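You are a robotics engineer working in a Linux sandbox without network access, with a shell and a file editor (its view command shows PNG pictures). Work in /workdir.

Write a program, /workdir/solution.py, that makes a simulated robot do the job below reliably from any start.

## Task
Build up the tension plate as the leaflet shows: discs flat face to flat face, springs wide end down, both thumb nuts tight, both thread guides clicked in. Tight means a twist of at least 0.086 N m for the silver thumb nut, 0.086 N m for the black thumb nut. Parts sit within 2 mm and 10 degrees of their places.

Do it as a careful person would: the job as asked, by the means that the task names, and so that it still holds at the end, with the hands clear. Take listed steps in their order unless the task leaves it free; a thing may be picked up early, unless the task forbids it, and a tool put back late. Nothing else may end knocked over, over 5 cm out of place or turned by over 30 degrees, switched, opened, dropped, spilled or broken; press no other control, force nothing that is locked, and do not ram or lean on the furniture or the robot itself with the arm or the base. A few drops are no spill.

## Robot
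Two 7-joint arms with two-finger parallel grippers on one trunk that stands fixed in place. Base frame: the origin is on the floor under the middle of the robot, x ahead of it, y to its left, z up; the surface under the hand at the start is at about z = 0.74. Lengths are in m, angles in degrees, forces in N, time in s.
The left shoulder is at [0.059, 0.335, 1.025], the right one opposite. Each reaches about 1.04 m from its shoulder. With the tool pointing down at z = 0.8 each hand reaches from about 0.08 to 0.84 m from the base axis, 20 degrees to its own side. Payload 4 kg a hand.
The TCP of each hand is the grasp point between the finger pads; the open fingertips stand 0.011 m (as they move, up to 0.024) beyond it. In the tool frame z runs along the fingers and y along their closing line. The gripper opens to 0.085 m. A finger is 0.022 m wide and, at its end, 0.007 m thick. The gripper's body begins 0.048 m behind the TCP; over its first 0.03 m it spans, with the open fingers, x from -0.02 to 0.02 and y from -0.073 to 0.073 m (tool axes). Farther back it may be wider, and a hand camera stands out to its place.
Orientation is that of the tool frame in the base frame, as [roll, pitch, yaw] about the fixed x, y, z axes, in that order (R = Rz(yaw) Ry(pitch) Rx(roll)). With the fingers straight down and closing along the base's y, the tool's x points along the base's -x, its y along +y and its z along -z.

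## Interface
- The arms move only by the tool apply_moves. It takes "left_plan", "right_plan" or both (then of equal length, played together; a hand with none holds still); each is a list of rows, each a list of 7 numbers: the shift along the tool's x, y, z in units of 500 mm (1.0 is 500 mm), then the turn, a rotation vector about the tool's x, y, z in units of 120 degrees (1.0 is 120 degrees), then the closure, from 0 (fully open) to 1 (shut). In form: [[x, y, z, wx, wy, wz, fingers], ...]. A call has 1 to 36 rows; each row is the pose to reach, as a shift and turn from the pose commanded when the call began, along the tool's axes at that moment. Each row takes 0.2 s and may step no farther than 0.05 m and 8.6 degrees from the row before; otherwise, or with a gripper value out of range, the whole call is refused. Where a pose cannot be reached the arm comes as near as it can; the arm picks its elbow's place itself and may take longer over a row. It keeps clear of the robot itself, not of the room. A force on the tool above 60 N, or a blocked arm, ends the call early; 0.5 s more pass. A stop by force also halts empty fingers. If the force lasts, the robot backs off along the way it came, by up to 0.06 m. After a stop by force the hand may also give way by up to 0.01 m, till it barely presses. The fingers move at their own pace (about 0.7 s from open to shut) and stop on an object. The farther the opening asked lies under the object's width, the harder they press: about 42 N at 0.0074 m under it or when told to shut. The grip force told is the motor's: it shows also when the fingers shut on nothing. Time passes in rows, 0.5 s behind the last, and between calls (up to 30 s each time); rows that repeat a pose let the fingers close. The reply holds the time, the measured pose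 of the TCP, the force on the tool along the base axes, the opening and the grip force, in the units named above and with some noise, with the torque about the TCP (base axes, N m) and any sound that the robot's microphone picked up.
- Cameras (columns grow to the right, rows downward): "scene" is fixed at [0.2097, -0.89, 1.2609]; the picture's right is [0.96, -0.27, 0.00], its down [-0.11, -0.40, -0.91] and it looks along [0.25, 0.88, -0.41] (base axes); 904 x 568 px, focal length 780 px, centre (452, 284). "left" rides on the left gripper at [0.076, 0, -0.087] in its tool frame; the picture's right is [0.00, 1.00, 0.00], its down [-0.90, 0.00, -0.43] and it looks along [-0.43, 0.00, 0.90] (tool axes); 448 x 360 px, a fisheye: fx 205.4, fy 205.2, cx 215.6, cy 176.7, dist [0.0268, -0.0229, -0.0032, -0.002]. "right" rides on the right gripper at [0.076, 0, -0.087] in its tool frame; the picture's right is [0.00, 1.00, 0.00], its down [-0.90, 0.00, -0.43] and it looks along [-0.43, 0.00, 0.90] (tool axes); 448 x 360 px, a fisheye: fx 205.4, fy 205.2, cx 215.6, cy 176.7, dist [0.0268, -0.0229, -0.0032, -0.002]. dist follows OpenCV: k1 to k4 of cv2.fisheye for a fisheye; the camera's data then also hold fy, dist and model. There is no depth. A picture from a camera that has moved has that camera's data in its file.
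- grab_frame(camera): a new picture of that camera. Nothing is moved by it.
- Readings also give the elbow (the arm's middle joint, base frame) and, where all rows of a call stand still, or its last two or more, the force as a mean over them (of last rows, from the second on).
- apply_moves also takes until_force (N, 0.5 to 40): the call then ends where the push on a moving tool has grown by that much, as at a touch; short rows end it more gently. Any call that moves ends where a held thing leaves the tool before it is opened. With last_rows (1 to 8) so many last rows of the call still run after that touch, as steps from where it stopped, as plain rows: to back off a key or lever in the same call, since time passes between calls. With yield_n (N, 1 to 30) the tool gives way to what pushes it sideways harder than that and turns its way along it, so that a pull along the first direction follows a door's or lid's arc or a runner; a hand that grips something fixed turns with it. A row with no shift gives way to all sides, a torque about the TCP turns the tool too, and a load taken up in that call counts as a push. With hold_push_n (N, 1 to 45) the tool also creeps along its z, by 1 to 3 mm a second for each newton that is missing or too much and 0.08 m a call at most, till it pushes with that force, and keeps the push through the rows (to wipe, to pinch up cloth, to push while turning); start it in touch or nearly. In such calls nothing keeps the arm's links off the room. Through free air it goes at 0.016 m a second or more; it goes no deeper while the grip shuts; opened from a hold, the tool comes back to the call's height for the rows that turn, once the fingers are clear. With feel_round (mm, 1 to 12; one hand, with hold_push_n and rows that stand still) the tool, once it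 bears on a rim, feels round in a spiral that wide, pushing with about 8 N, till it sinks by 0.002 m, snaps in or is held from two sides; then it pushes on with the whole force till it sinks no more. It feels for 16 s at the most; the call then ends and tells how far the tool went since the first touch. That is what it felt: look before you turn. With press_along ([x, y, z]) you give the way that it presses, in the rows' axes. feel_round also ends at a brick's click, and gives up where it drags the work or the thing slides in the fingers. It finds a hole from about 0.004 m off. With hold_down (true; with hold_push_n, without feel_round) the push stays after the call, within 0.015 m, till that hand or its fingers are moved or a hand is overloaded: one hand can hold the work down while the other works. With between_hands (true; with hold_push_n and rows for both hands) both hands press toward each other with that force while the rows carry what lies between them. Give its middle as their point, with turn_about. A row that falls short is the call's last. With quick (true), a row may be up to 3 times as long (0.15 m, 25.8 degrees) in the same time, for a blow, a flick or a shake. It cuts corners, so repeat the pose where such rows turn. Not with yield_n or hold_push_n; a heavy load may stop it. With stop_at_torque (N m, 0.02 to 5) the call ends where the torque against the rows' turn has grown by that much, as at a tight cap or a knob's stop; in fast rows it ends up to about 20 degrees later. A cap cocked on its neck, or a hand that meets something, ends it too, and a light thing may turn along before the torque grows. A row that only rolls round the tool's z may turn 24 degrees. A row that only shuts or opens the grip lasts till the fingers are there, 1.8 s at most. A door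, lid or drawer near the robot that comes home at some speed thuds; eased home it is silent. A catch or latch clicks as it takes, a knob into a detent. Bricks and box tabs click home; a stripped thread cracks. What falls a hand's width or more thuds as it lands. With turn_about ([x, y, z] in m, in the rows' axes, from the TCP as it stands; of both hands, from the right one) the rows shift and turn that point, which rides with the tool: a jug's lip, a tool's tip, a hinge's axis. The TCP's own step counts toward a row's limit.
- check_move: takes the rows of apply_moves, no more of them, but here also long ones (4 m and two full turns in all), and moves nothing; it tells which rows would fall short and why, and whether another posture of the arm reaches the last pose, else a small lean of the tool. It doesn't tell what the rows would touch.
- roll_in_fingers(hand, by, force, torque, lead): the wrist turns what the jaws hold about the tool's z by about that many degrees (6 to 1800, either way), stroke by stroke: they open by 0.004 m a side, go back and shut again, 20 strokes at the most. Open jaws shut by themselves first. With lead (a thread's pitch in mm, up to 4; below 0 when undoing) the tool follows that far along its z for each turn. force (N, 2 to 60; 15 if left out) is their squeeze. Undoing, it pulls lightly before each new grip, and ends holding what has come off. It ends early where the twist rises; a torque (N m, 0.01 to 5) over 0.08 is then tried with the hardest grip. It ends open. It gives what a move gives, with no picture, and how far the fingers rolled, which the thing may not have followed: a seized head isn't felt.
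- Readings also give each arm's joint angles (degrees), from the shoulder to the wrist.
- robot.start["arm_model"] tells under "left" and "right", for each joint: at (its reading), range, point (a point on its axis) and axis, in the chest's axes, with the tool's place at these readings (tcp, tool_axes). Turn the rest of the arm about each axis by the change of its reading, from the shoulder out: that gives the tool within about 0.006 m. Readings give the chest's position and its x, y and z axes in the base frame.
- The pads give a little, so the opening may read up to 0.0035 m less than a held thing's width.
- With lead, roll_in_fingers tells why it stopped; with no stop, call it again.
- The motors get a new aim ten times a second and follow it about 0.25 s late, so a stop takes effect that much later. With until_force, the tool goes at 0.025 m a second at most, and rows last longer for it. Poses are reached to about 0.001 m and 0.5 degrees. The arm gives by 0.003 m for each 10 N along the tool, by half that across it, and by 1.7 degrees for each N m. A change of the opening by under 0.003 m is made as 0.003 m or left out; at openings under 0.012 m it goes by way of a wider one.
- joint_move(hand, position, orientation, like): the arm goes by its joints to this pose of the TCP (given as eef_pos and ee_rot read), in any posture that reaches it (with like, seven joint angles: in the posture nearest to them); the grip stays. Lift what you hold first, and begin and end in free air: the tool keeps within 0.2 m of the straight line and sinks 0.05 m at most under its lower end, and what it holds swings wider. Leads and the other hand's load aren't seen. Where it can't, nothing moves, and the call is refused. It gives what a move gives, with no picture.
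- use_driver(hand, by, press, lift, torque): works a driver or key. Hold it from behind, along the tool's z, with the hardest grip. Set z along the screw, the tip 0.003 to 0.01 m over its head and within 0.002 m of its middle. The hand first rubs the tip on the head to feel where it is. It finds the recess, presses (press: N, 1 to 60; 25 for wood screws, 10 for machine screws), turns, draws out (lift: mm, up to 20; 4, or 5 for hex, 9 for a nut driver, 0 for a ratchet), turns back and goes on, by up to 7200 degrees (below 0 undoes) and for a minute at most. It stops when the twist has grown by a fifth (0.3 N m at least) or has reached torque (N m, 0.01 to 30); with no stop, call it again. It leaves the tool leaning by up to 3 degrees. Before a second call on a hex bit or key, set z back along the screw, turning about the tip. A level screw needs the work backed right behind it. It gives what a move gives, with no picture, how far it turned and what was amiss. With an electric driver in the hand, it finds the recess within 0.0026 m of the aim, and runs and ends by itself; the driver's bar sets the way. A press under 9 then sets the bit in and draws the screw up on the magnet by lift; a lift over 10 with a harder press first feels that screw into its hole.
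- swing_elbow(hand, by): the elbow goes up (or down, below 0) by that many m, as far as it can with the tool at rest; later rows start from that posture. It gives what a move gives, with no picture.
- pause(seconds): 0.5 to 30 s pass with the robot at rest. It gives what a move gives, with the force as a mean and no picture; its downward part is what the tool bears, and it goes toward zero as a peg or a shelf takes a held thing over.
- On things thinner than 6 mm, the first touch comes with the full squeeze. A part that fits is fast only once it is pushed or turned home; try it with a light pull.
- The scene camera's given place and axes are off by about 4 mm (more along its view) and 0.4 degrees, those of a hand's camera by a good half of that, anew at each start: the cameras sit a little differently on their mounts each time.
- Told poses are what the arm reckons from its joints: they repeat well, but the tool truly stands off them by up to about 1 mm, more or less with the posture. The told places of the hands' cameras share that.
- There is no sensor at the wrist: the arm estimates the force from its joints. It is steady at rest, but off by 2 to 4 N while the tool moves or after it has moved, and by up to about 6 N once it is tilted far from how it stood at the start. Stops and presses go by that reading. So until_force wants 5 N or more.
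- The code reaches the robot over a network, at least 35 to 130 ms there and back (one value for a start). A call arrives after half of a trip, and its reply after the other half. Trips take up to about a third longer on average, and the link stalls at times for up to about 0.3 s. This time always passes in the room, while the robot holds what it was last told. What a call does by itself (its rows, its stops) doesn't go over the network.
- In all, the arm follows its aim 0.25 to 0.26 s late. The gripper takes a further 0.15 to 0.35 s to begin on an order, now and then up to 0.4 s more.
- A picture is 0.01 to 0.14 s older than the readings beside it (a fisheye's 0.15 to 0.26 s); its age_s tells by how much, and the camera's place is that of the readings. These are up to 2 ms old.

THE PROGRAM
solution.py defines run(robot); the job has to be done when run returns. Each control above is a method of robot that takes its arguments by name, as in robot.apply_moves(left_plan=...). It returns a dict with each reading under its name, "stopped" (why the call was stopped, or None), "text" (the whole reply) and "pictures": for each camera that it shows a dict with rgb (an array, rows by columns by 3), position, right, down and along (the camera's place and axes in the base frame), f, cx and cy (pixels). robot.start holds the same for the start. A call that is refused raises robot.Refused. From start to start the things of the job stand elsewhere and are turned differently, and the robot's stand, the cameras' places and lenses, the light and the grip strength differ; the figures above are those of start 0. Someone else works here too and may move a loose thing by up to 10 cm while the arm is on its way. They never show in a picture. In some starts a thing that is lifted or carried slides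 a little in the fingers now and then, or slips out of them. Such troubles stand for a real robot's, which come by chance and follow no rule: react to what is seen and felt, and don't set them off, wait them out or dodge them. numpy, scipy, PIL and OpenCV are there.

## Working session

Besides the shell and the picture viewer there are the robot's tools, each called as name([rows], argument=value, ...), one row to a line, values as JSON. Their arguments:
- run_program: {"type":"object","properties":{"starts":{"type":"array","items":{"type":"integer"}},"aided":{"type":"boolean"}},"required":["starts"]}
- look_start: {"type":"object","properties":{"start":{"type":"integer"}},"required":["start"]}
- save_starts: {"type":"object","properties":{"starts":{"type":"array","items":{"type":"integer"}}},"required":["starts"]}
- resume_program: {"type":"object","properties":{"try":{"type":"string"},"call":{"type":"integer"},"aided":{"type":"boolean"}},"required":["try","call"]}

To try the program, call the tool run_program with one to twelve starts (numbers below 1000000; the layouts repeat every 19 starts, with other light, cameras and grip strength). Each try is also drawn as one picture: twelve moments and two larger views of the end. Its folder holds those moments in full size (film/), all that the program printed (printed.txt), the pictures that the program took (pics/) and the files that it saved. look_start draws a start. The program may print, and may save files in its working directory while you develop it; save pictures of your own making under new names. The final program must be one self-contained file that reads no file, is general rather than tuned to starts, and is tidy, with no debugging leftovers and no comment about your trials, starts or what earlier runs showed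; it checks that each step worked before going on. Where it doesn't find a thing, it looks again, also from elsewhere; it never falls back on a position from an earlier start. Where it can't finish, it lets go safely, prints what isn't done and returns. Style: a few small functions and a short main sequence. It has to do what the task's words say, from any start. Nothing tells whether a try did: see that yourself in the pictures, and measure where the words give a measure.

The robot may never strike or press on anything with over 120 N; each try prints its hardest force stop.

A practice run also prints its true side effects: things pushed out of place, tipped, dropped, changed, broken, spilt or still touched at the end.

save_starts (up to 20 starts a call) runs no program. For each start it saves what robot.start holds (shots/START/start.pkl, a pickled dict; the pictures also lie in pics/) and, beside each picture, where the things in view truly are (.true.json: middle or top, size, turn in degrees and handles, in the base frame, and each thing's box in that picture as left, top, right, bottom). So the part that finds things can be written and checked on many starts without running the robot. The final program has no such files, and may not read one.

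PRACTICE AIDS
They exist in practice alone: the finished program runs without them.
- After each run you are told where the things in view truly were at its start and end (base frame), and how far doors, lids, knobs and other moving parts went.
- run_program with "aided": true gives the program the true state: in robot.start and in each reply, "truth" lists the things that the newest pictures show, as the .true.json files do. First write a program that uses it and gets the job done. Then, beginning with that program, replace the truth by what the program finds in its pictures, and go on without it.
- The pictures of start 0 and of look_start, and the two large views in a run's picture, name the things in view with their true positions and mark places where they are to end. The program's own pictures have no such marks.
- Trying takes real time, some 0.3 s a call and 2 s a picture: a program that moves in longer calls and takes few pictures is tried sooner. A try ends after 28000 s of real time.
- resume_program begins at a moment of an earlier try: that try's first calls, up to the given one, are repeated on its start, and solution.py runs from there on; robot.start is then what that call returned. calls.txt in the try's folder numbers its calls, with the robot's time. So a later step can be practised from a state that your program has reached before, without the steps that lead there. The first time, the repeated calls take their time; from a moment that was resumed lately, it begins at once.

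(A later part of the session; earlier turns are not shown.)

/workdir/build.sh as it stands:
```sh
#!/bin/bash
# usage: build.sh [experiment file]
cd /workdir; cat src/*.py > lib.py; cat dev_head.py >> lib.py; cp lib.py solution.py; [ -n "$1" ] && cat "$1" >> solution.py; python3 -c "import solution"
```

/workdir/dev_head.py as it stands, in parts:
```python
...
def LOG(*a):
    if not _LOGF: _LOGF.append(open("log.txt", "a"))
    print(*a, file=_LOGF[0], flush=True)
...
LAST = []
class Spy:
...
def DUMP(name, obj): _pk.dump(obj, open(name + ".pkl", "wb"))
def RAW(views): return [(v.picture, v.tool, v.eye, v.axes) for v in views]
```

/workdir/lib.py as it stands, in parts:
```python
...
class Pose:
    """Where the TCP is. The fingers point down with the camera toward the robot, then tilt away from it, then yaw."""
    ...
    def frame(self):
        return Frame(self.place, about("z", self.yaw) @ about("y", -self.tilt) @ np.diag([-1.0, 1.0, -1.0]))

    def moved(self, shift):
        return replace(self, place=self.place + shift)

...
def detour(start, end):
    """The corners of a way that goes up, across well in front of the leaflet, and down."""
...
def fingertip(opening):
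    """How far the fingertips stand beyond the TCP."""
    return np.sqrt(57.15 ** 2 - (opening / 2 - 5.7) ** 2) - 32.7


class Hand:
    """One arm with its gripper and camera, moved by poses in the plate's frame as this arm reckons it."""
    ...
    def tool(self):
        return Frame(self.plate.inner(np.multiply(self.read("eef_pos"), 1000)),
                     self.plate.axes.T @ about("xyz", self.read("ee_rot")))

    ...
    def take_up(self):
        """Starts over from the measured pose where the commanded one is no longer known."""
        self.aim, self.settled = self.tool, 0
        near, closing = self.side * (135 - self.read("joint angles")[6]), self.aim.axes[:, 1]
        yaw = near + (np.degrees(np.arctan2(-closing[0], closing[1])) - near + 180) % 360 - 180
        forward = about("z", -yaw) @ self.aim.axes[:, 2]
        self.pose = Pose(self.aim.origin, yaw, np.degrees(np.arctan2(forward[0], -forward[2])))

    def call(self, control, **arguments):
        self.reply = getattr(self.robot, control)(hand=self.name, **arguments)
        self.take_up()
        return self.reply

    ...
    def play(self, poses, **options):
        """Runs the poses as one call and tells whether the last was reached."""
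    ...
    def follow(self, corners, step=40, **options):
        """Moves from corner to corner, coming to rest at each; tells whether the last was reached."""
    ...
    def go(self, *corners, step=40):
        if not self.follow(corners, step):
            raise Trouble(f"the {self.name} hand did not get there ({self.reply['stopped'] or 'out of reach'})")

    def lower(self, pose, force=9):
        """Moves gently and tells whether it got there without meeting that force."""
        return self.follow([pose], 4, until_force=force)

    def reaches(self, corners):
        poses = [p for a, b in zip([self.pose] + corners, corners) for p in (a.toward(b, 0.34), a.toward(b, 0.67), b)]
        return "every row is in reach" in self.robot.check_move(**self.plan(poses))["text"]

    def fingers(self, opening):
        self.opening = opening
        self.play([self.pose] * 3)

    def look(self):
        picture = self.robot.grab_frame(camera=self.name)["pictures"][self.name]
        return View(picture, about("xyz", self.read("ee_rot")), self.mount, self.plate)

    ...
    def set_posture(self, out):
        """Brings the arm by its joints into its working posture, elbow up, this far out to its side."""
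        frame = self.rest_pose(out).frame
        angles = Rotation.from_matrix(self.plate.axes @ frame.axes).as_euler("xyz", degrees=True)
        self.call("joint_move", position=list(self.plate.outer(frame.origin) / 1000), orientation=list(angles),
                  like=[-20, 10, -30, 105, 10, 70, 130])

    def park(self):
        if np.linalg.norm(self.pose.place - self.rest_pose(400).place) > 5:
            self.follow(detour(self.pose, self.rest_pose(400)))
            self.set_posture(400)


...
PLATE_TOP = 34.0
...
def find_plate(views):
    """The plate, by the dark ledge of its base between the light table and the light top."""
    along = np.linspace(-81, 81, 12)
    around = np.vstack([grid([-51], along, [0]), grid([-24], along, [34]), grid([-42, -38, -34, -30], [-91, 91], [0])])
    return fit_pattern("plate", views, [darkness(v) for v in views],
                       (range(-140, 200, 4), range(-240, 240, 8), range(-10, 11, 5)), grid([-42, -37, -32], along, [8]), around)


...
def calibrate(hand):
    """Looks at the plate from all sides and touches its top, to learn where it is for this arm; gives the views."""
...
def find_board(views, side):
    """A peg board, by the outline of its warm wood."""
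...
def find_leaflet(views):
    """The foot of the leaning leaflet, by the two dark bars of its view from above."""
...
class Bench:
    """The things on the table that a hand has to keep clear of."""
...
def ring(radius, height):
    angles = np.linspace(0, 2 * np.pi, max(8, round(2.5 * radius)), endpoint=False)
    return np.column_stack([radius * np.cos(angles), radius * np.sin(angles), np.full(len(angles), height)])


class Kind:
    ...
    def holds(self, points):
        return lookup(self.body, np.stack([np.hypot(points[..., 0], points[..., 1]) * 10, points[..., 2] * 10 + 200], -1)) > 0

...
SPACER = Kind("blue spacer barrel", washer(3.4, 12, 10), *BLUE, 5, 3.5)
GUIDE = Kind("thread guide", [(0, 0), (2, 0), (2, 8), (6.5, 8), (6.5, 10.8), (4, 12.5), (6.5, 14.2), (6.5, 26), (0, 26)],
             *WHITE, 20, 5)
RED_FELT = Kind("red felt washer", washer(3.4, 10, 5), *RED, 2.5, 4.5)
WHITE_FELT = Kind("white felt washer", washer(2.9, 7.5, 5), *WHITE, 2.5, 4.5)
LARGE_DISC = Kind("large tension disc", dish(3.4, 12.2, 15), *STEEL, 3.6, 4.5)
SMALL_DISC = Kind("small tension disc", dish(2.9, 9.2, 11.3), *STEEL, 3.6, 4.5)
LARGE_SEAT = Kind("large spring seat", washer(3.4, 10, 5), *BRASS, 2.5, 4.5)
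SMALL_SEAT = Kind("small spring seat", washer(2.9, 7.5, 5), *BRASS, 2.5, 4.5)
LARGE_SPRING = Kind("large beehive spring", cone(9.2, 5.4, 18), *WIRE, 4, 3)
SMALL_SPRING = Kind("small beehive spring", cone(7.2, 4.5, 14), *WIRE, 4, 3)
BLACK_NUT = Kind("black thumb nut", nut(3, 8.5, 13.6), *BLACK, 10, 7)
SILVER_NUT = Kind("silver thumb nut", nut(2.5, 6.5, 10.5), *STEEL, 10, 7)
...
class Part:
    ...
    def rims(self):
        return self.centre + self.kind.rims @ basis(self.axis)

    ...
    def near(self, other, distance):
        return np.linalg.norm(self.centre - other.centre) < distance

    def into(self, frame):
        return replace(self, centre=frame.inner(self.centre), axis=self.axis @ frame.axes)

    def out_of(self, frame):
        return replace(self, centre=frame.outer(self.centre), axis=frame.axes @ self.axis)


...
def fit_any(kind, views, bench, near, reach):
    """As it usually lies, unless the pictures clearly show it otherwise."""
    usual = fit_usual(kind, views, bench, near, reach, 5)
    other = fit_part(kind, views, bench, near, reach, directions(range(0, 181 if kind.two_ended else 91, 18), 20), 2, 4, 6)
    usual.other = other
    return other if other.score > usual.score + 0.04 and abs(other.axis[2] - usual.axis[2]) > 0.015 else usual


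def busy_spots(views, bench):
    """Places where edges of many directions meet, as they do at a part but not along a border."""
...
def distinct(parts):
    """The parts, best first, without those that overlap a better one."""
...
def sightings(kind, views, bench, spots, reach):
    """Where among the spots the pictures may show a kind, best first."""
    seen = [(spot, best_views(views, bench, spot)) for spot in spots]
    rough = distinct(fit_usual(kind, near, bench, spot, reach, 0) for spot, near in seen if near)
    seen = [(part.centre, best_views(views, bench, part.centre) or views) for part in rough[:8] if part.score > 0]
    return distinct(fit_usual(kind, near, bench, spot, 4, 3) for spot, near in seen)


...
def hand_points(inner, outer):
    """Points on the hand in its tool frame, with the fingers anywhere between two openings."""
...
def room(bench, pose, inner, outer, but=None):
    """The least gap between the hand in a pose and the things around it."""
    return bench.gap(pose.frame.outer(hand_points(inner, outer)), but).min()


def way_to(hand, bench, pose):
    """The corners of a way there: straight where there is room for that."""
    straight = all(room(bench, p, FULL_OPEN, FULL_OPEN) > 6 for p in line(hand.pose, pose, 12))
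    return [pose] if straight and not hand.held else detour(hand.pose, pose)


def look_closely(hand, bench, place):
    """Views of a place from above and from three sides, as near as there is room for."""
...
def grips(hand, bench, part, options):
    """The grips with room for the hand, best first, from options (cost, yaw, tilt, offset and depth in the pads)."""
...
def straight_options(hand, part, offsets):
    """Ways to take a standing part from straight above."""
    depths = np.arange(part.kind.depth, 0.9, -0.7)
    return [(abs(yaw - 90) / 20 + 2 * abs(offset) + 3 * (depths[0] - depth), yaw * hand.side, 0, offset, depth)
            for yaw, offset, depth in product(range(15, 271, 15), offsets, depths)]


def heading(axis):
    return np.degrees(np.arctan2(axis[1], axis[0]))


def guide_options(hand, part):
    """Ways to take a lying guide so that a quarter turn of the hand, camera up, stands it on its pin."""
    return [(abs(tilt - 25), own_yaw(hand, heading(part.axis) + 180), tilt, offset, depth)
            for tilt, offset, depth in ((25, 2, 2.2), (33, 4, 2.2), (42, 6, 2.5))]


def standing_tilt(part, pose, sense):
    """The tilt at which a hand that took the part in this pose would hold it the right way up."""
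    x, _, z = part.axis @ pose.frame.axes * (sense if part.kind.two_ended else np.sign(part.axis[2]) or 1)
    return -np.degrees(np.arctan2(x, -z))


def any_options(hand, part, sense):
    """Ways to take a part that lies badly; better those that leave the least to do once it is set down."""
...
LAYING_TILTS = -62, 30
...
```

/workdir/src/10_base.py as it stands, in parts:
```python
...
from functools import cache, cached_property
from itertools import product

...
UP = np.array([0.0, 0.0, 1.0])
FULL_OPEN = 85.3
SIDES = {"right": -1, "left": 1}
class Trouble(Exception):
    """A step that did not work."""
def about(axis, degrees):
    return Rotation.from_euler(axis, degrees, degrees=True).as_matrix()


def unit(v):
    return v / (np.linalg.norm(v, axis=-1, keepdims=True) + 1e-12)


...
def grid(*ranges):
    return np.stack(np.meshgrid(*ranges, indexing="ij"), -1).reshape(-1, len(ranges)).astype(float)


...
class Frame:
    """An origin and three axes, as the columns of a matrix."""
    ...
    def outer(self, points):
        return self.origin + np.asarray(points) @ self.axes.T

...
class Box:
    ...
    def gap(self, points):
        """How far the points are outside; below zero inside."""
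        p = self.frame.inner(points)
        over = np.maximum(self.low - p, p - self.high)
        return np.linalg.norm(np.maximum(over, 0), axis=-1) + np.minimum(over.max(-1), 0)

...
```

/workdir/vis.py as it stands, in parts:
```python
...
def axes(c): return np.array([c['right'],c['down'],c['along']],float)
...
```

```bash
cd /workdir && cat > src/70_moves.py <<'E'
# ---------------------------------------------------------------- taking parts and fitting them

@dataclass
class Post:
    name: str
    y: float
    top: float
    pitch: float


@dataclass(eq=False)
class Step:
    """A kind of part, where its middle is to end, on which post, and whether head up (1) or head down (-1)."""
    kind: Kind
    height: float
    post: Post
    sense: int = 1

    @property
    def place(self):
        return np.array([0, self.post.y, self.height], float)

    def __str__(self):
        return f"{'lower ' * (self.sense < 0)}{self.kind.name} at the {self.post.name}"


MAIN, PRE = Post("main post", -33, 82, 1.0), Post("pre-tension post", 33, 68, 0.8)
RIGHT_HOLE, LEFT_HOLE = Post("right hole", -82, PLATE_TOP, 0), Post("left hole", 82, PLATE_TOP, 0)
STEPS = [Step(SPACER, 39, MAIN), Step(GUIDE, 39, RIGHT_HOLE), Step(GUIDE, 39, LEFT_HOLE),
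         Step(WHITE_FELT, 36.5, PRE), Step(RED_FELT, 46.5, MAIN),
         Step(LARGE_DISC, 48, MAIN, -1), Step(SMALL_DISC, 38, PRE, -1), Step(SMALL_DISC, 43, PRE), Step(LARGE_DISC, 53, MAIN),
         Step(LARGE_SEAT, 55, MAIN), Step(SMALL_SEAT, 45, PRE), Step(SMALL_SPRING, 55, PRE), Step(LARGE_SPRING, 66.5, MAIN),
         Step(BLACK_NUT, 83, MAIN), Step(SILVER_NUT, 69, PRE)]


def pick(hand, bench, part, grip):
    """Takes the part and lifts it clear."""
    above = grip.pose.moved(25 * grip.way)
    hand.opening = grip.opening
    hand.go(*way_to(hand, bench, above))
    if not hand.lower(grip.pose):
        hand.follow([above])
        raise Trouble(f"the fingers met something beside the {part.kind.name}")
    hand.fingers(0)
    LOG("width", hand.width, grip.width)
    if not grip.width - 4 < hand.width < grip.width + 1.5:
        hand.fingers(grip.opening)
        hand.follow([above])
        raise Trouble(f"the fingers did not close on the {part.kind.name}")
    held = part.into(grip.pose.frame)
    ends = abs(held.axis[1]) > 0.7
    hand.held = replace(held, centre=held.centre * [1, 0, 1], axis=unit(held.axis * ([0, 1, 0] if ends else [1, 0, 1])))
    bench.parts = [other for other in bench.parts if not other.near(part, 10)]
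    hand.go(above, step=8)


def carrying(hand, centre, yaw, tilt):
    """The pose that brings the middle of the held part to a place."""
    return Pose(centre - Pose(np.zeros(3), yaw, tilt).frame.outer(hand.held.centre), yaw, tilt)


def release(hand, play=3.5):
    """Opens the fingers a little and draws them back."""
    hand.fingers(hand.width + 2 * play + 1)
    hand.held = None
    back = hand.pose.moved(-30 * hand.pose.frame.axes[:, 2])
    hand.go(back, back.moved(UP * 20), step=15)


def free_places(bench):
    """Places on the table with room all round, those in front of the plate's middle first."""
    places = sorted(grid(range(-170, 41, 10), range(-300, 301, 10), [0]), key=lambda p: np.hypot(p[0] + 90, 1.5 * p[1]))
    around = np.vstack([ring(radius, 4) for radius in (1, 15, 30)])[::3]
    return (place for place in places if bench.gap(place + around).min() > 3.9)


def set_down(hand, bench, sense, side):
    """Lays the held part on a free place, as nearly as can be the way that the hand of that side wants it."""
    held, width = hand.held, hand.width
    tilt = 0 if held.kind is GUIDE else np.clip(standing_tilt(held.out_of(hand.pose.frame), hand.pose, sense), *LAYING_TILTS)

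    def awkward(yaw):
        lying = heading(Pose(np.zeros(3), yaw, tilt).frame.axes @ held.axis)
        return abs(yaw - 90 * hand.side) + 3 * (held.kind is GUIDE) * abs((lying - 90 * side) % 360 - 180)
    for place, yaw in product(islice(free_places(bench), 0, 60, 4), sorted(hand.side * np.arange(0, 281, 15), key=awkward)[:7]):
        pose = carrying(hand, place, yaw, tilt)
        lowest = min(held.out_of(pose.frame).rims[:, 2].min(), pose.frame.outer(hand_points(round(width), round(width) + 8))[:, 2].min() - 1)
        pose = pose.moved(UP * (0.2 - lowest))
        way = detour(hand.pose, pose.moved(UP * 10))
        if room(bench, pose, round(width), round(width) + 12) > 0.5 and hand.reaches(way + [pose]):
            hand.go(*way)
            hand.lower(pose)
            laid = held.out_of(hand.tool)
            release(hand)
            return replace(laid, centre=laid.centre * [1, 1, 0] + UP * 6)
    raise Trouble(f"no free place was found for the {held.kind.name}")


def slip_on(hand, bench, step, tilt, foot, depth):
    """Lowers the held part till its foot is at a height on the post or in the hole, at least that deep below the mouth."""
    def with_foot_at(height):
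        return carrying(hand, np.array([0, step.post.y, height + step.kind.height / 2]), 90 * hand.side, tilt)
    start, end = with_foot_at(step.post.top + 4), with_foot_at(foot)
    hand.go(*detour(hand.pose, start.moved(UP * 25)))
    hand.go(start, step=10)
    for _ in range(2):
        hand.lower(end, 8)
        LOG("foot below the mouth", start.place[2] - 4 - hand.tool.origin[2])
        if start.place[2] - 4 - hand.tool.origin[2] > depth:
            return
        if hand.width < 5:
            break
        hand.play([hand.pose] * 3, hold_push_n=8, feel_round=3, press_along=list(-UP @ hand.aim.axes))
        end.place[:2] = hand.pose.place[:2]
    hand.follow([start.moved(UP * 10)])
    raise Trouble(f"the {step} did not go on")


def fit_ring(hand, bench, step):
    beyond = fingertip(step.kind.width) - hand.held.centre[2] - step.kind.height / 2
    slip_on(hand, bench, step, 0, step.height - step.kind.height / 2 + max(beyond + 1.5, 0.5), 7)
    release(hand)


def fit_guide(hand, bench, step):
    slip_on(hand, bench, step, standing_tilt(hand.held.out_of(hand.pose.frame), hand.pose, 1), PLATE_TOP - 7, 4)
    release(hand, 5)


def click_in(hand, bench, step):
    """Presses the standing guide home with the shut fingertips."""
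    home = Pose(step.place + UP * (GUIDE.height / 2 + fingertip(0)), 90 * hand.side)
    hand.opening = 0
    hand.go(*way_to(hand, bench, home.moved(UP * 40)), home.moved(UP * 12))
    for force in (20, 30):
        hand.follow([home.moved(UP * -12)], 2, until_force=force)
        proud = hand.tool.origin[2] - home.place[2]
        LOG("proud", proud, "snap" in hand.reply["text"])
        hand.go(home.moved(UP * 12))
        if proud < 0.6:
            break
    hand.go(home.moved(UP * 50))
    if not -2 < proud < 0.9:
        raise Trouble(f"the {step} did not click in")


def fit_nut(hand, bench, step):
    slip_on(hand, bench, step, 0, step.post.top - 4, 0.5)
    start, held = hand.tool.origin[2], hand.held
    hand.held = None
    for _ in range(7):
        reply = hand.call("roll_in_fingers", by=1800, lead=step.post.pitch, torque=0.2, force=25)
        LOG("nut", start - hand.tool.origin[2], held.out_of(hand.tool).centre)
        if reply["stopped"]:
            break
    hand.opening = hand.width
    release(hand, 1)
    if "torque asked for" not in (reply["stopped"] or ""):
        raise Trouble(f"the {step} did not come tight")


E
cat > src/80_job.py <<'E'
# ---------------------------------------------------------------- the job

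class Job:
    """The two hands, what is known of the bench, and the steps that are left."""

    def __init__(self, robot):
        self.hands = {name: Hand(robot, name) for name in SIDES}
        self.todo, self.spare, self.bench = list(STEPS), [], None

    def hand(self, y):
        """The hand for that side of the plate, once the other is out of its way."""
        working, idle = ("left", "right") if y > 0 else ("right", "left")
        self.hands[idle].park()
        return self.hands[working]

    def overview(self, hand):
        views, hand.opening = [], FULL_OPEN
        stations = [Pose(np.array([x, y * hand.side, 150.0]), 90 * hand.side)
                    for x, row in ((30, 1), (-130, -1)) for y in (-40, 100, 240, 380, 500)[::row]]
        hand.follow(detour(hand.pose, stations[0]))
        for pose in stations:
            hand.follow([pose])
            views.append(hand.look())
        return views

    def get_to_know(self):
        """Finds the plate, the boards, the leaflet and the parts."""
        hands = self.hands.values()
        for hand in hands:
            hand.set_posture(260)
            hand.play([hand.pose] * 2)
        rough = find_plate([hand.look() for hand in hands])
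        for hand in hands:
            hand.plate = Frame(hand.plate.outer(rough.origin), rough.axes)
            hand.take_up()
        close, wide, boards = [], [], []
        for side in SIDES.values():
            hand = self.hand(side)
            close.append(calibrate(hand))
            wide += self.overview(hand)
            boards.append(find_board(wide[-10:], side))
        self.bench = Bench(boards, find_leaflet([views[k] for views in close for k in (1, 2, 3, 8)]))
        KEEP("bench", (boards, self.bench.leaflet), wide + close[0] + close[1])
        self.take_stock(wide + close[0] + close[1])

    def take_stock(self, views):
        """Notes the likeliest places of the parts that are still loose, and spare ones."""
        bench, wanted = self.bench, [step.kind for step in self.todo]
        spots, bench.parts, self.spare = busy_spots(views, bench), [], []
        for kind in sorted(set(wanted), key=SEARCH_ORDER.index):
            count = wanted.count(kind)
            found = sightings(kind, views, bench, bench.pegs, 3) if kind in ON_PEGS else []
            if sum(part.score > 0.4 for part in found) < count:
                found = distinct(found + sightings(kind, views, bench, spots, 8))
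            found = [part for part in found if not any(part.near(other, 12) for other in bench.parts)]
            bench.parts += found[:count]
            self.spare += found[count:]
            for part in found[:count]:
                spots = [s for s in spots if part.score < 0.4 or np.linalg.norm((s - part.centre)[:2]) > kind.width / 2 + 6]
            LOG("stock", kind.name, *(f"{p.centre} {p.axis[2]:.0f} {p.score:.2f} |" for p in found[:4]))

    def look_again(self):
        views = [view for side in SIDES.values() for view in self.overview(self.hand(side))]
        KEEP("again", None, views)
        self.take_stock(views)

    def inspect(self, guess):
        """Looks closely at where a part is thought to be; gives the hand that looked and the part as it lies."""
        hand = self.hand(guess.centre[1])
        views = look_closely(hand, self.bench, guess.centre)
        part = fit_any(guess.kind, views, self.bench, guess.centre, 7)
        LOG("inspect", guess.kind.name, guess.centre, "->", part.centre, part.axis, f"{part.score:.2f}")
        KEEP("close", (guess.kind.name, guess.centre, part.centre, part.axis, part.score), views)
        return part

    def locate(self, step):
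        """The part for a step, as it lies now."""
        def rank(part):
            return -part.score - 0.3 * (part.axis[2] * step.sense > 0.9) - 0.1 * (part.centre[1] * step.post.y > 0)
        for _ in range(3):
            seen = []
            for guess in [part for known in (self.bench.parts, self.spare) for part in sorted(known, key=rank) if part.kind is step.kind][:5]:
                seen.append(self.inspect(guess))
                if seen[-1].score > 0.45:
                    break
            part = max(seen, key=lambda part: part.score, default=None)
            if part and part.score > 0.3:
                self.bench.parts = [other for other in self.bench.parts if not other.near(part, 12)] + [part]
                return part
            self.look_again()
        raise Trouble(f"the {step.kind.name} was not found")

    def fetch(self, step):
        """Takes the part for a step in the grip that it is fitted with, laying it down anew where that takes it."""
        for _ in range(4):
            part = self.locate(step)
            hand = self.hand(step.post.y if step.kind is GUIDE and abs(part.centre[1]) < 120 else part.centre[1])
            grip = next(grips(hand, self.bench, part, fitting_options(hand, part, step)), None)
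            LOG("grip", hand.name, grip)
            if grip:
                pick(hand, self.bench, part, grip)
                return hand
            hand = self.hand(part.centre[1])
            grip = next(grips(hand, self.bench, part, any_options(hand, part, step.sense)), None)
            LOG("any grip", hand.name, grip)
            if not grip:
                raise Trouble(f"there is no room to take the {step.kind.name}")
            pick(hand, self.bench, part, grip)
            self.bench.parts.append(replace(set_down(hand, self.bench, step.sense, np.sign(step.post.y)), score=2))
        raise Trouble(f"the {step.kind.name} could not be stood up")

    def do(self, step):
        hand = self.fetch(step)
        if step.kind is GUIDE:
            fit_guide(hand, self.bench, step)
            click_in(hand, self.bench, step)
        elif step.kind in (BLACK_NUT, SILVER_NUT):
            fit_nut(hand, self.bench, step)
        else:
            fit_ring(hand, self.bench, step)
        views = look_at_post(hand, self.bench, step)
        KEEP("post", STEPS.index(step), views)

    def work(self):
        self.get_to_know()
        failures = 0
        while self.todo:
            LOG("=====", self.todo[0])
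            try:
                self.do(self.todo[0])
                self.todo.pop(0)
                failures = 0
            except Trouble as trouble:
                LOG("TROUBLE", trouble)
                failures += 1
                if failures > 2:
                    raise
                self.let_go()

    def let_go(self):
        """Lays down what a hand still holds."""
        for hand in self.hands.values():
            if hand.held and hand.width > 5:
                self.bench.parts.append(replace(set_down(hand, self.bench, self.todo[0].sense, hand.side), score=2))
            hand.held = None


def look_at_post(hand, bench, step):
    views, hand.opening = [], FULL_OPEN
    for offset in ((5, 0), (20, 60), (20, -60)):
        pose = Pose(np.array([0, step.post.y, 112.0]) + about("z", 90 * hand.side) @ [*offset, 0], 90 * hand.side)
        pose.place[0] = min(pose.place[0], 30)
        hand.follow([hand.pose.moved(UP * max(112 - hand.pose.place[2], 0)), pose])
        views.append(hand.look())
    return views


def fitting_options(hand, part, step):
    """Ways to take a part from which it can be fitted at once."""
    if part.kind is GUIDE:
        return guide_options(hand, part) if abs(part.axis[2]) < 0.3 and hand.side * step.post.y > 0 else []
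    upright = part.axis[2] * step.sense if part.kind.two_ended else abs(part.axis[2])
    return straight_options(hand, part, (0,) if part.kind in (BLACK_NUT, SILVER_NUT) else (0, -2.5, 2.5)) if upright > 0.99 else []


ON_PEGS = [RED_FELT, LARGE_SEAT, SMALL_SEAT, LARGE_DISC, SMALL_DISC, WHITE_FELT]
SEARCH_ORDER = ON_PEGS + [SPACER, BLACK_NUT, LARGE_SPRING, SMALL_SPRING, SILVER_NUT, GUIDE]


def run(robot):
    job = Job(robot)
    try:
        job.work()
    except (Trouble, robot.Refused) as trouble:
        print(f"Stopped, because {trouble}. Not done:", "; ".join(map(str, job.todo)))
        job.let_go()
    for hand in job.hands.values():
        hand.park()
E
sed -i 's/from itertools import product/from itertools import islice, product/' src/10_base.py
cat >> dev_head.py <<'E'
_KEPT = [0]
def KEEP(tag, info, views):
    _KEPT[0] += 1
    DUMP(f"k{_KEPT[0]:03d}_{tag}", dict(info=info if tag != "bench" else ([(b.origin, b.axes) for b in info[0]], (info[1].frame.origin, info[1].frame.axes)), views=RAW(views), truth=list(LAST)))
if "run" in globals():
    _run = run
    def run(robot):
        try: _run(Spy(robot))
        except Exception: LOG(_tb.format_exc()); print(_tb.format_exc()[-600:])
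        LOG("END cpu", _time.process_time())
E
./build.sh && echo ok
```

```text
ok
```

run_program(starts=[1])

```text
start 1: the program ran to its end; ended at 1331 s after 570 calls; force stops 0; side effects: none; picture: runs/012_start1/film.png
truly, at the start (base frame, m): white felt washer middle [0.405, 0.416, 0.762], turned 101.0 degrees; small tension disc middle [0.416, 0.361, 0.759], turned 101.0 degrees; small tension disc middle [0.426, 0.306, 0.762], turned 101.0 degrees; small spring seat middle [0.436, 0.251, 0.762], turned 101.0 degrees; small beehive spring middle [0.33, 0.265, 0.747], turned -5.0 degrees; blue spacer barrel middle [0.384, 0.065, 0.745], turned 41.0 degrees; red felt washer middle [0.42, -0.11, 0.762], turned 92.0 degrees; large tension disc middle [0.422, -0.166, 0.759], turned 92.0 degrees; large tension disc middle [0.424, -0.222, 0.762], turned 92.0 degrees; large spring seat middle [0.426, -0.278, 0.762], turned 92.0 degrees; large beehive spring middle [0.599, -0.317, 0.749], turned -44.0 degrees; silver thumb nut middle [0.323, 0.054, 0.748], turned 60.0 degrees; thread guide middle [0.361, 0.132, 0.747], turned 104.0 degrees; black thumb nut middle [0.355, -0.211, 0.748], turned 108.0 degrees; thread guide middle [0.319, -0.069, 0.747], turned 7.0 degrees; leaflet middle [0.62, 0.048, 0.887], turned -86.0 degrees
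truly, at the end (base frame, m): small tension disc middle [0.48, 0.083, 0.778], turned 104.0 degrees; small tension disc middle [0.48, 0.083, 0.783], turned 100.0 degrees; small spring seat middle [0.48, 0.083, 0.785], turned 100.0 degrees; small beehive spring middle [0.481, 0.083, 0.794], turned -14.0 degrees; blue spacer barrel middle [0.479, 0.017, 0.779], turned 40.0 degrees; large tension disc middle [0.48, 0.017, 0.788], turned 89.0 degrees; large tension disc middle [0.48, 0.017, 0.793], turned 85.0 degrees; large spring seat middle [0.48, 0.016, 0.795], turned 85.0 degrees; large beehive spring middle [0.48, 0.017, 0.806], turned -44.0 degrees; silver thumb nut middle [0.48, 0.083, 0.809], turned 15.0 degrees; thread guide middle [0.48, -0.032, 0.779], turned -89.0 degrees; black thumb nut middle [0.48, 0.017, 0.823], turned -168.0 degrees; thread guide middle [0.48, 0.132, 0.779], turned 89.0 degrees; peg board middle [0.45, 0.339, 0.752], turned -79.0 degrees; peg board middle [0.453, -0.193, 0.752], turned -88.0 degrees; orange heel lift middle [0.341, -0.76, 0.744], turned -84.0 degrees
```

View /workdir/runs/012_start1/film.png

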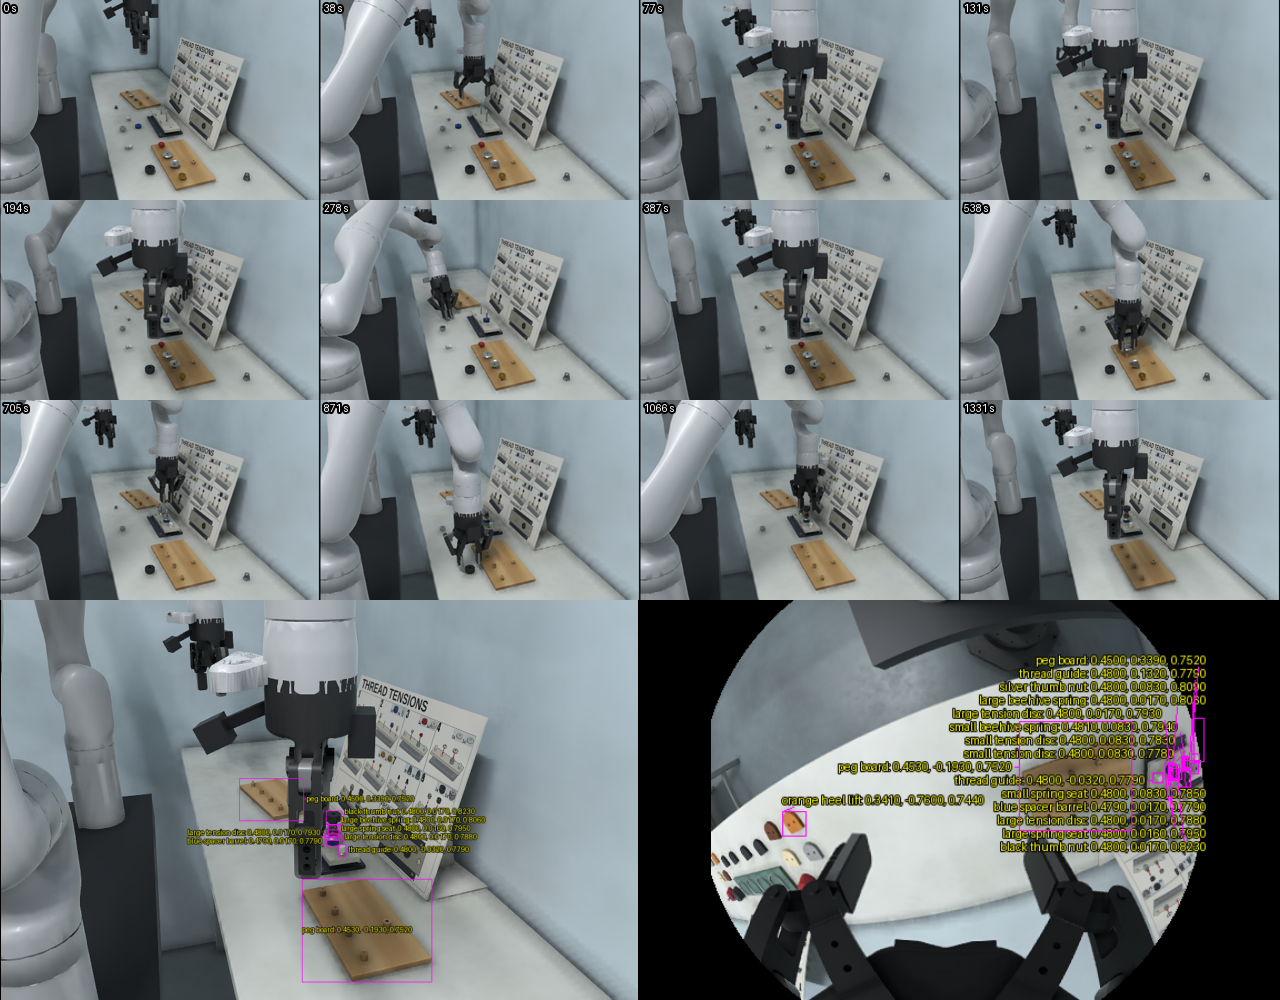

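```bash
cd /workdir; grep -v '^#' runs/012_start1/log.txt | cut -c1-200; grep '^#' runs/012_start1/log.txt | grep -E 'stopped|heard' | sed -E 's/\[[^]]*\]//g' | cut -c1-220 | head -50
```

```text
plate [-24.25  52.75   0.62] 0.7732326090335846
calib right 16 [-0.38  1.99  3.67 -0.13 -0.06 -0.06] [479.56  49.61 741.06] 0.00481644619254492 0.10660086420650801
calib right 16 [-0.15  2.16  4.63 -0.09 -0.12 -0.06] [479.68  49.62 740.06] 0.02272092600351719 0.16205515303826948
peg board [ -27.81 -241.88    1.75] 0.4564733445644379
calib left 16 [ 1.08 -2.46 -1.57  0.16 -0.28 -0.  ] [478.89  49.84 739.25] 0.027298102519366086 0.10746497220220808
calib left 16 [ 0.98 -2.38 -1.92  0.18 -0.25 -0.  ] [478.85  49.84 739.6 ] 0.03332336819421076 0.115464883240789
peg board [-29.38 288.    10.5 ] 0.43480815961956976
leaflet [77.12 -6.5   4.22] 0.31788407592102885
stock red felt washer [ -59.35 -160.16   22.5 ] 1 0.70 |
stock large spring seat [ -54.84 -328.47   22.5 ] 1 0.76 | [-41.58 201.83  22.5 ] 1 0.28 |
stock small spring seat [-43.56 200.33  22.5 ] 1 0.55 | [-74.18 365.44  22.5 ] 1 0.05 |
stock large tension disc [ -56.24 -272.28   21.8 ] 1 0.76 | [ -57.95 -216.3    19.6 ] -1 0.75 | [-53.07 255.8   19.6 ] -1 0.33 | [-63.45 310.38  19.6 ] -1 0.25 |
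stock small tension disc [-64.19 310.76  19.6 ] -1 0.60 | [-53.6  255.59  21.8 ] 1 0.57 | [-74.88 365.83  19.6 ] -1 0.05 |
stock white felt washer [-74.18 365.44  22.5 ] 1 0.80 |
stock blue spacer barrel [-96.    14.97   5.  ] 1 0.89 |
stock black thumb nut [-125.48 -261.69    8.5 ] 1 0.96 | [-36.22  73.33  16.5 ] -1 0.09 | [-36.7  -68.11  16.5 ] -1 0.04 |
stock large beehive spring [ 118.69 -367.      9.  ] 1 0.88 | [-149.03  218.31    9.  ] 1 0.37 | [-38.2  76.5  17. ] 1 0.25 | [-38.2  -75.52  17.  ] 1 0.22 |
stock small beehive spring [-149.61  215.7     7.  ] 1 0.79 | [-145.5    15.81    7.  ] -1 0.29 | [-42.   71.3  15. ] -1 0.26 | [-42.31 -70.97  15.  ] -1 0.25 |
stock silver thumb nut [-156.83    4.39    8.5 ] 1 0.82 | [-119.81   87.48    8.5 ] -1 0.33 | [-153.33 -114.5     8.5 ] -1 0.31 | [ 53.83 201.85  15.5 ] 1 0.11 |
stock thread guide [-119.15   82.5     6.5 ] 0 0.42 | [-161.19 -118.7     6.5 ] 0 0.42 | [-147.02 -116.7     6.5 ] 0 0.26 | [ -93.28 -138.14   12.  ] 0 0.17 |
===== blue spacer barrel at the main post
inspect blue spacer barrel [-96.    14.97   5.  ] -> [-96.12  14.73   5.  ] [0. 0. 1.] 0.91
grip left Grip(pose=Pose(place=array([-96.12,  14.73,  25.6 ]), yaw=90, tilt=0), width=np.float64(24.0), opening=38, way=array([-0., -0.,  1.]))
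width 23.900000000000002 24.0
foot below the mouth 47.4034933451866
===== thread guide at the right hole
inspect thread guide [-161.19 -118.7     6.5 ] -> [-160.9 -118.8    6.5] [0.99 0.12 0.  ] 0.41
inspect thread guide [-119.15   82.5     6.5 ] -> [-118.76   82.3     6.5 ] [-0.26  0.97  0.  ] 0.44
inspect thread guide [-147.02 -116.7     6.5 ] -> [-146.72 -117.41    6.5 ] [-1.   -0.09  0.  ] 0.22
inspect thread guide [ -93.28 -138.14   12.  ] -> [ -93.97 -139.1    12.  ] [-1.  -0.1  0. ] 0.09
inspect thread guide [  92.26 -202.07    6.5 ] -> [ 100.87 -200.11   12.93] [0.1  0.27 0.96] 0.19
grip right Grip(pose=Pose(place=array([-122.48,   96.41,   27.51]), yaw=np.float64(-75.22222222222223), tilt=25), width=np.float64(13.0), opening=27, way=array([-0.11,  0.41,  0.91]))
width 12.7 13.0
foot below the mouth 6.745697929558084
proud -0.1224612513193648 True
===== thread guide at the left hole
inspect thread guide [-161.19 -118.7     6.5 ] -> [-160.8  -118.71    6.5 ] [0.99 0.15 0.  ] 0.44
inspect thread guide [-147.02 -116.7     6.5 ] -> [-147.08 -117.5     6.5 ] [-1.   -0.07  0.  ] 0.27
inspect thread guide [ -93.28 -138.14   12.  ] -> [ -93.4  -138.31   12.  ] [-1.  0.  0.] 0.11
inspect thread guide [-21.33  94.39  40.5 ] -> [-16.49  91.16  40.5 ] [ 0.05 -1.    0.  ] 0.11
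inspect thread guide [  92.26 -202.07    6.5 ] -> [  99.71 -203.62    6.5 ] [1.   0.09 0.  ] 0.07
grip left Grip(pose=Pose(place=array([-146.37, -116.59,   27.5 ]), yaw=np.float64(188.3827160493827), tilt=25), width=np.float64(13.0), opening=27, way=array([0.42, 0.06, 0.91]))
width 12.7 13.0
foot below the mouth 5.6900730954623455
proud 0.3331635827764643 True
===== white felt washer at the pre-tension post
inspect white felt washer [-74.18 365.44  22.5 ] -> [-74.23 365.71  22.5 ] [0. 0. 1.] 0.91
grip left Grip(pose=Pose(place=array([-74.23, 365.71,  42.42]), yaw=90, tilt=0), width=np.float64(15.0), opening=29, way=array([-0., -0.,  1.]))
width 15.100000000000001 15.0
foot below the mouth 30.92344533809206
===== red felt washer at the main post
inspect red felt washer [ -59.35 -160.16   22.5 ] -> [ -59.5  -160.01   22.5 ] [0. 0. 1.] 0.76
grip right Grip(pose=Pose(place=array([ -59.5 , -160.01,   42.29]), yaw=-90, tilt=0), width=np.float64(20.0), opening=34, way=array([-0., -0.,  1.]))
width 19.5 20.0
foot below the mouth 34.54542678576972
===== lower large tension disc at the main post
inspect large tension disc [ -57.95 -216.3    19.6 ] -> [ -57.68 -216.04   19.6 ] [ 0.  0. -1.] 0.74
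grip right Grip(pose=Pose(place=array([ -57.68, -216.04,   36.99]), yaw=-90, tilt=0), width=np.float64(30.0), opening=44, way=array([-0., -0.,  1.]))
width 28.299999999999997 30.0
foot below the mouth 29.74565381718766
===== lower small tension disc at the pre-tension post
inspect small tension disc [-64.19 310.76  19.6 ] -> [-64.14 310.88  19.6 ] [ 0.  0. -1.] 0.62
grip left Grip(pose=Pose(place=array([-64.14, 310.88,  37.47]), yaw=90, tilt=0), width=np.float64(22.6), opening=37, way=array([-0., -0.,  1.]))
width 22.9 22.6
foot below the mouth 14.376771355675245
===== small tension disc at the pre-tension post
inspect small tension disc [-53.6  255.59  21.8 ] -> [-53.53 256.22  21.8 ] [0. 0. 1.] 0.54
grip left Grip(pose=Pose(place=array([-53.53, 256.22,  43.27]), yaw=90, tilt=0), width=np.float64(22.6), opening=37, way=array([-0., -0.,  1.]))
width 22.9 22.6
foot below the mouth 24.1767713556753
===== large tension disc at the main post
inspect large tension disc [ -56.24 -272.28   21.8 ] -> [ -55.91 -272.13   21.8 ] [0. 0. 1.] 0.80
grip right Grip(pose=Pose(place=array([ -55.91, -272.13,   42.79]), yaw=-90, tilt=0), width=np.float64(30.0), opening=44, way=array([-0., -0.,  1.]))
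width 28.9 30.0
foot below the mouth 28.645653817187622
===== large spring seat at the main post
inspect large spring seat [ -54.84 -328.47   22.5 ] -> [ -54.2  -328.09   22.5 ] [0. 0. 1.] 0.83
grip right Grip(pose=Pose(place=array([ -54.2 , -328.09,   42.29]), yaw=-90, tilt=0), width=np.float64(20.0), opening=34, way=array([-0., -0.,  1.]))
width 19.5 20.0
foot below the mouth 25.54542678576972
===== small spring seat at the pre-tension post
inspect small spring seat [-43.56 200.33  22.5 ] -> [-43.9  200.49  22.5 ] [0. 0. 1.] 0.62
grip left Grip(pose=Pose(place=array([-43.9 , 200.49,  42.42]), yaw=90, tilt=0), width=np.float64(15.0), opening=29, way=array([-0., -0.,  1.]))
width 14.8 15.0
foot below the mouth 12.223445338092134
===== small beehive spring at the pre-tension post
inspect small beehive spring [-149.61  215.7     7.  ] -> [-149.61  216.09    7.  ] [0. 0. 1.] 0.77
grip left Grip(pose=Pose(place=array([-149.61,  216.09,   25.43]), yaw=90, tilt=0), width=np.float64(14.4), opening=28, way=array([-0., -0.,  1.]))
width 14.3 14.4
foot below the mouth 12.032110397463
===== large beehive spring at the main post
inspect large beehive spring [ 118.69 -367.      9.  ] -> [ 118.9 -367.     9. ] [0. 0. 1.] 0.71
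grip right Grip(pose=Pose(place=array([ 118.9 , -367.  ,   25.34]), yaw=-90, tilt=0), width=np.float64(18.4), opening=32, way=array([-0., -0.,  1.]))
width 19.2 18.4
foot below the mouth 24.30014887770838
===== black thumb nut at the main post
inspect black thumb nut [-125.48 -261.69    8.5 ] -> [-124.95 -261.32    8.5 ] [0. 0. 1.] 0.73
grip right Grip(pose=Pose(place=array([-124.95, -261.32,   26.9 ]), yaw=-90, tilt=0), width=np.float64(27.2), opening=41, way=array([-0., -0.,  1.]))
width 26.0 27.2
foot below the mouth 1.5587708194178589
nut 2.6000000000001364 [  0.83 -32.58  86.34]
nut 3.200000000000159 [  0.26 -32.77  85.74]
nut 3.5000000000001137 [  0.79 -32.41  85.44]
===== silver thumb nut at the pre-tension post
inspect silver thumb nut [-156.83    4.39    8.5 ] -> [-156.37    4.51    8.5 ] [0. 0. 1.] 0.55
grip left Grip(pose=Pose(place=array([-156.37,    4.51,   27.25]), yaw=90, tilt=0), width=np.float64(21.0), opening=35, way=array([-0., -0.,  1.]))
width 20.299999999999997 21.0
foot below the mouth 0.2498672765772625
foot below the mouth 3.0498672765773307
nut 1.4999999999998863 [ 1.09 33.49 71.95]
nut 2.8999999999999773 [ 1.05 33.6  70.55]
nut 5.099999999999909 [ 1.32 33.09 68.35]
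END cpu 40.054918227
#28 t=42.4 apply r n=9 {'until_force': 9}   F  w 0.0 21.6 j  stopped in row 7 (right hand): the force on the tool changed by as much as was asked; the commanded pose now lies on the row's line, as far along as the tool g
#73 t=109.3 apply l n=9 {'until_force': 9}   F  w 0.0 14.5 j  stopped in row 7 (left hand): the force on the tool changed by as much as was asked; the commanded pose now lies on the row's line, as far along as the tool g
#181 t=304.4 apply r n=17 {'until_force': 20}   F  w 0.0 21.0 j  heard: snap | stopped in row 15 (right hand): the force on the tool changed by as much as was asked; the commanded pose now lies on the row's line, as far 
#251 t=427.4 apply l n=17 {'until_force': 20}   F  w 0.0 16.1 j  heard: snap | stopped in row 15 (left hand): the force on the tool changed by as much as was asked; the commanded pose now lies on the row's line, as far a
#351 t=590.6 apply l n=12 {'until_force': 8}   F  w 0.0229 25.8 j  stopped in row 8 (left hand): the force on the tool changed by as much as was asked; the commanded pose now lies on the row's line, as far along as the t
#451 t=756.3 apply l n=11 {'until_force': 8}   F  w 0.0148 25.7 j  stopped in row 8 (left hand): the force on the tool changed by as much as was asked; the commanded pose now lies on the row's line, as far along as the t
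#475 t=797.0 apply l n=10 {'until_force': 8}   F  w 0.0143 25.5 j  stopped in row 7 (left hand): the force on the tool changed by as much as was asked; the commanded pose now lies on the row's line, as far along as the t
#529 t=1065.1 roll_ r n=0 {'by': 1800, 'lead': 1.0, 'torque': 0.2, 'force': 25}   F  w 0.0387 0.0 j  fingers rolled: 400.0 | strokes: 5 | stopped: the twist at the wrist rose to the torque asked for
#555 t=1113.2 apply l n=7 {'until_force': 8}   F  w 0.0203 26.0 j  stopped in row 5 (left hand): the force on the tool changed by as much as was asked; the commanded pose now lies on the row's line, as far along as the t
#556 t=1120.7 apply l n=3 {'hold_push_n': 8, 'feel_round': 3}   F  w 0.0195 25.3 j  the left tool went since the first touch:  | stopped in row 3 (left hand): it sank and bears again, or is held from two sides; the comma
#560 t=1311.1 roll_ l n=0 {'by': 1800, 'lead': 0.8, 'torque': 0.2, 'force': 25}   F  w 0.0304 0.0 j  fingers rolled: 618.0 | strokes: 6 | stopped: the twist at the wrist rose to the torque asked for
```

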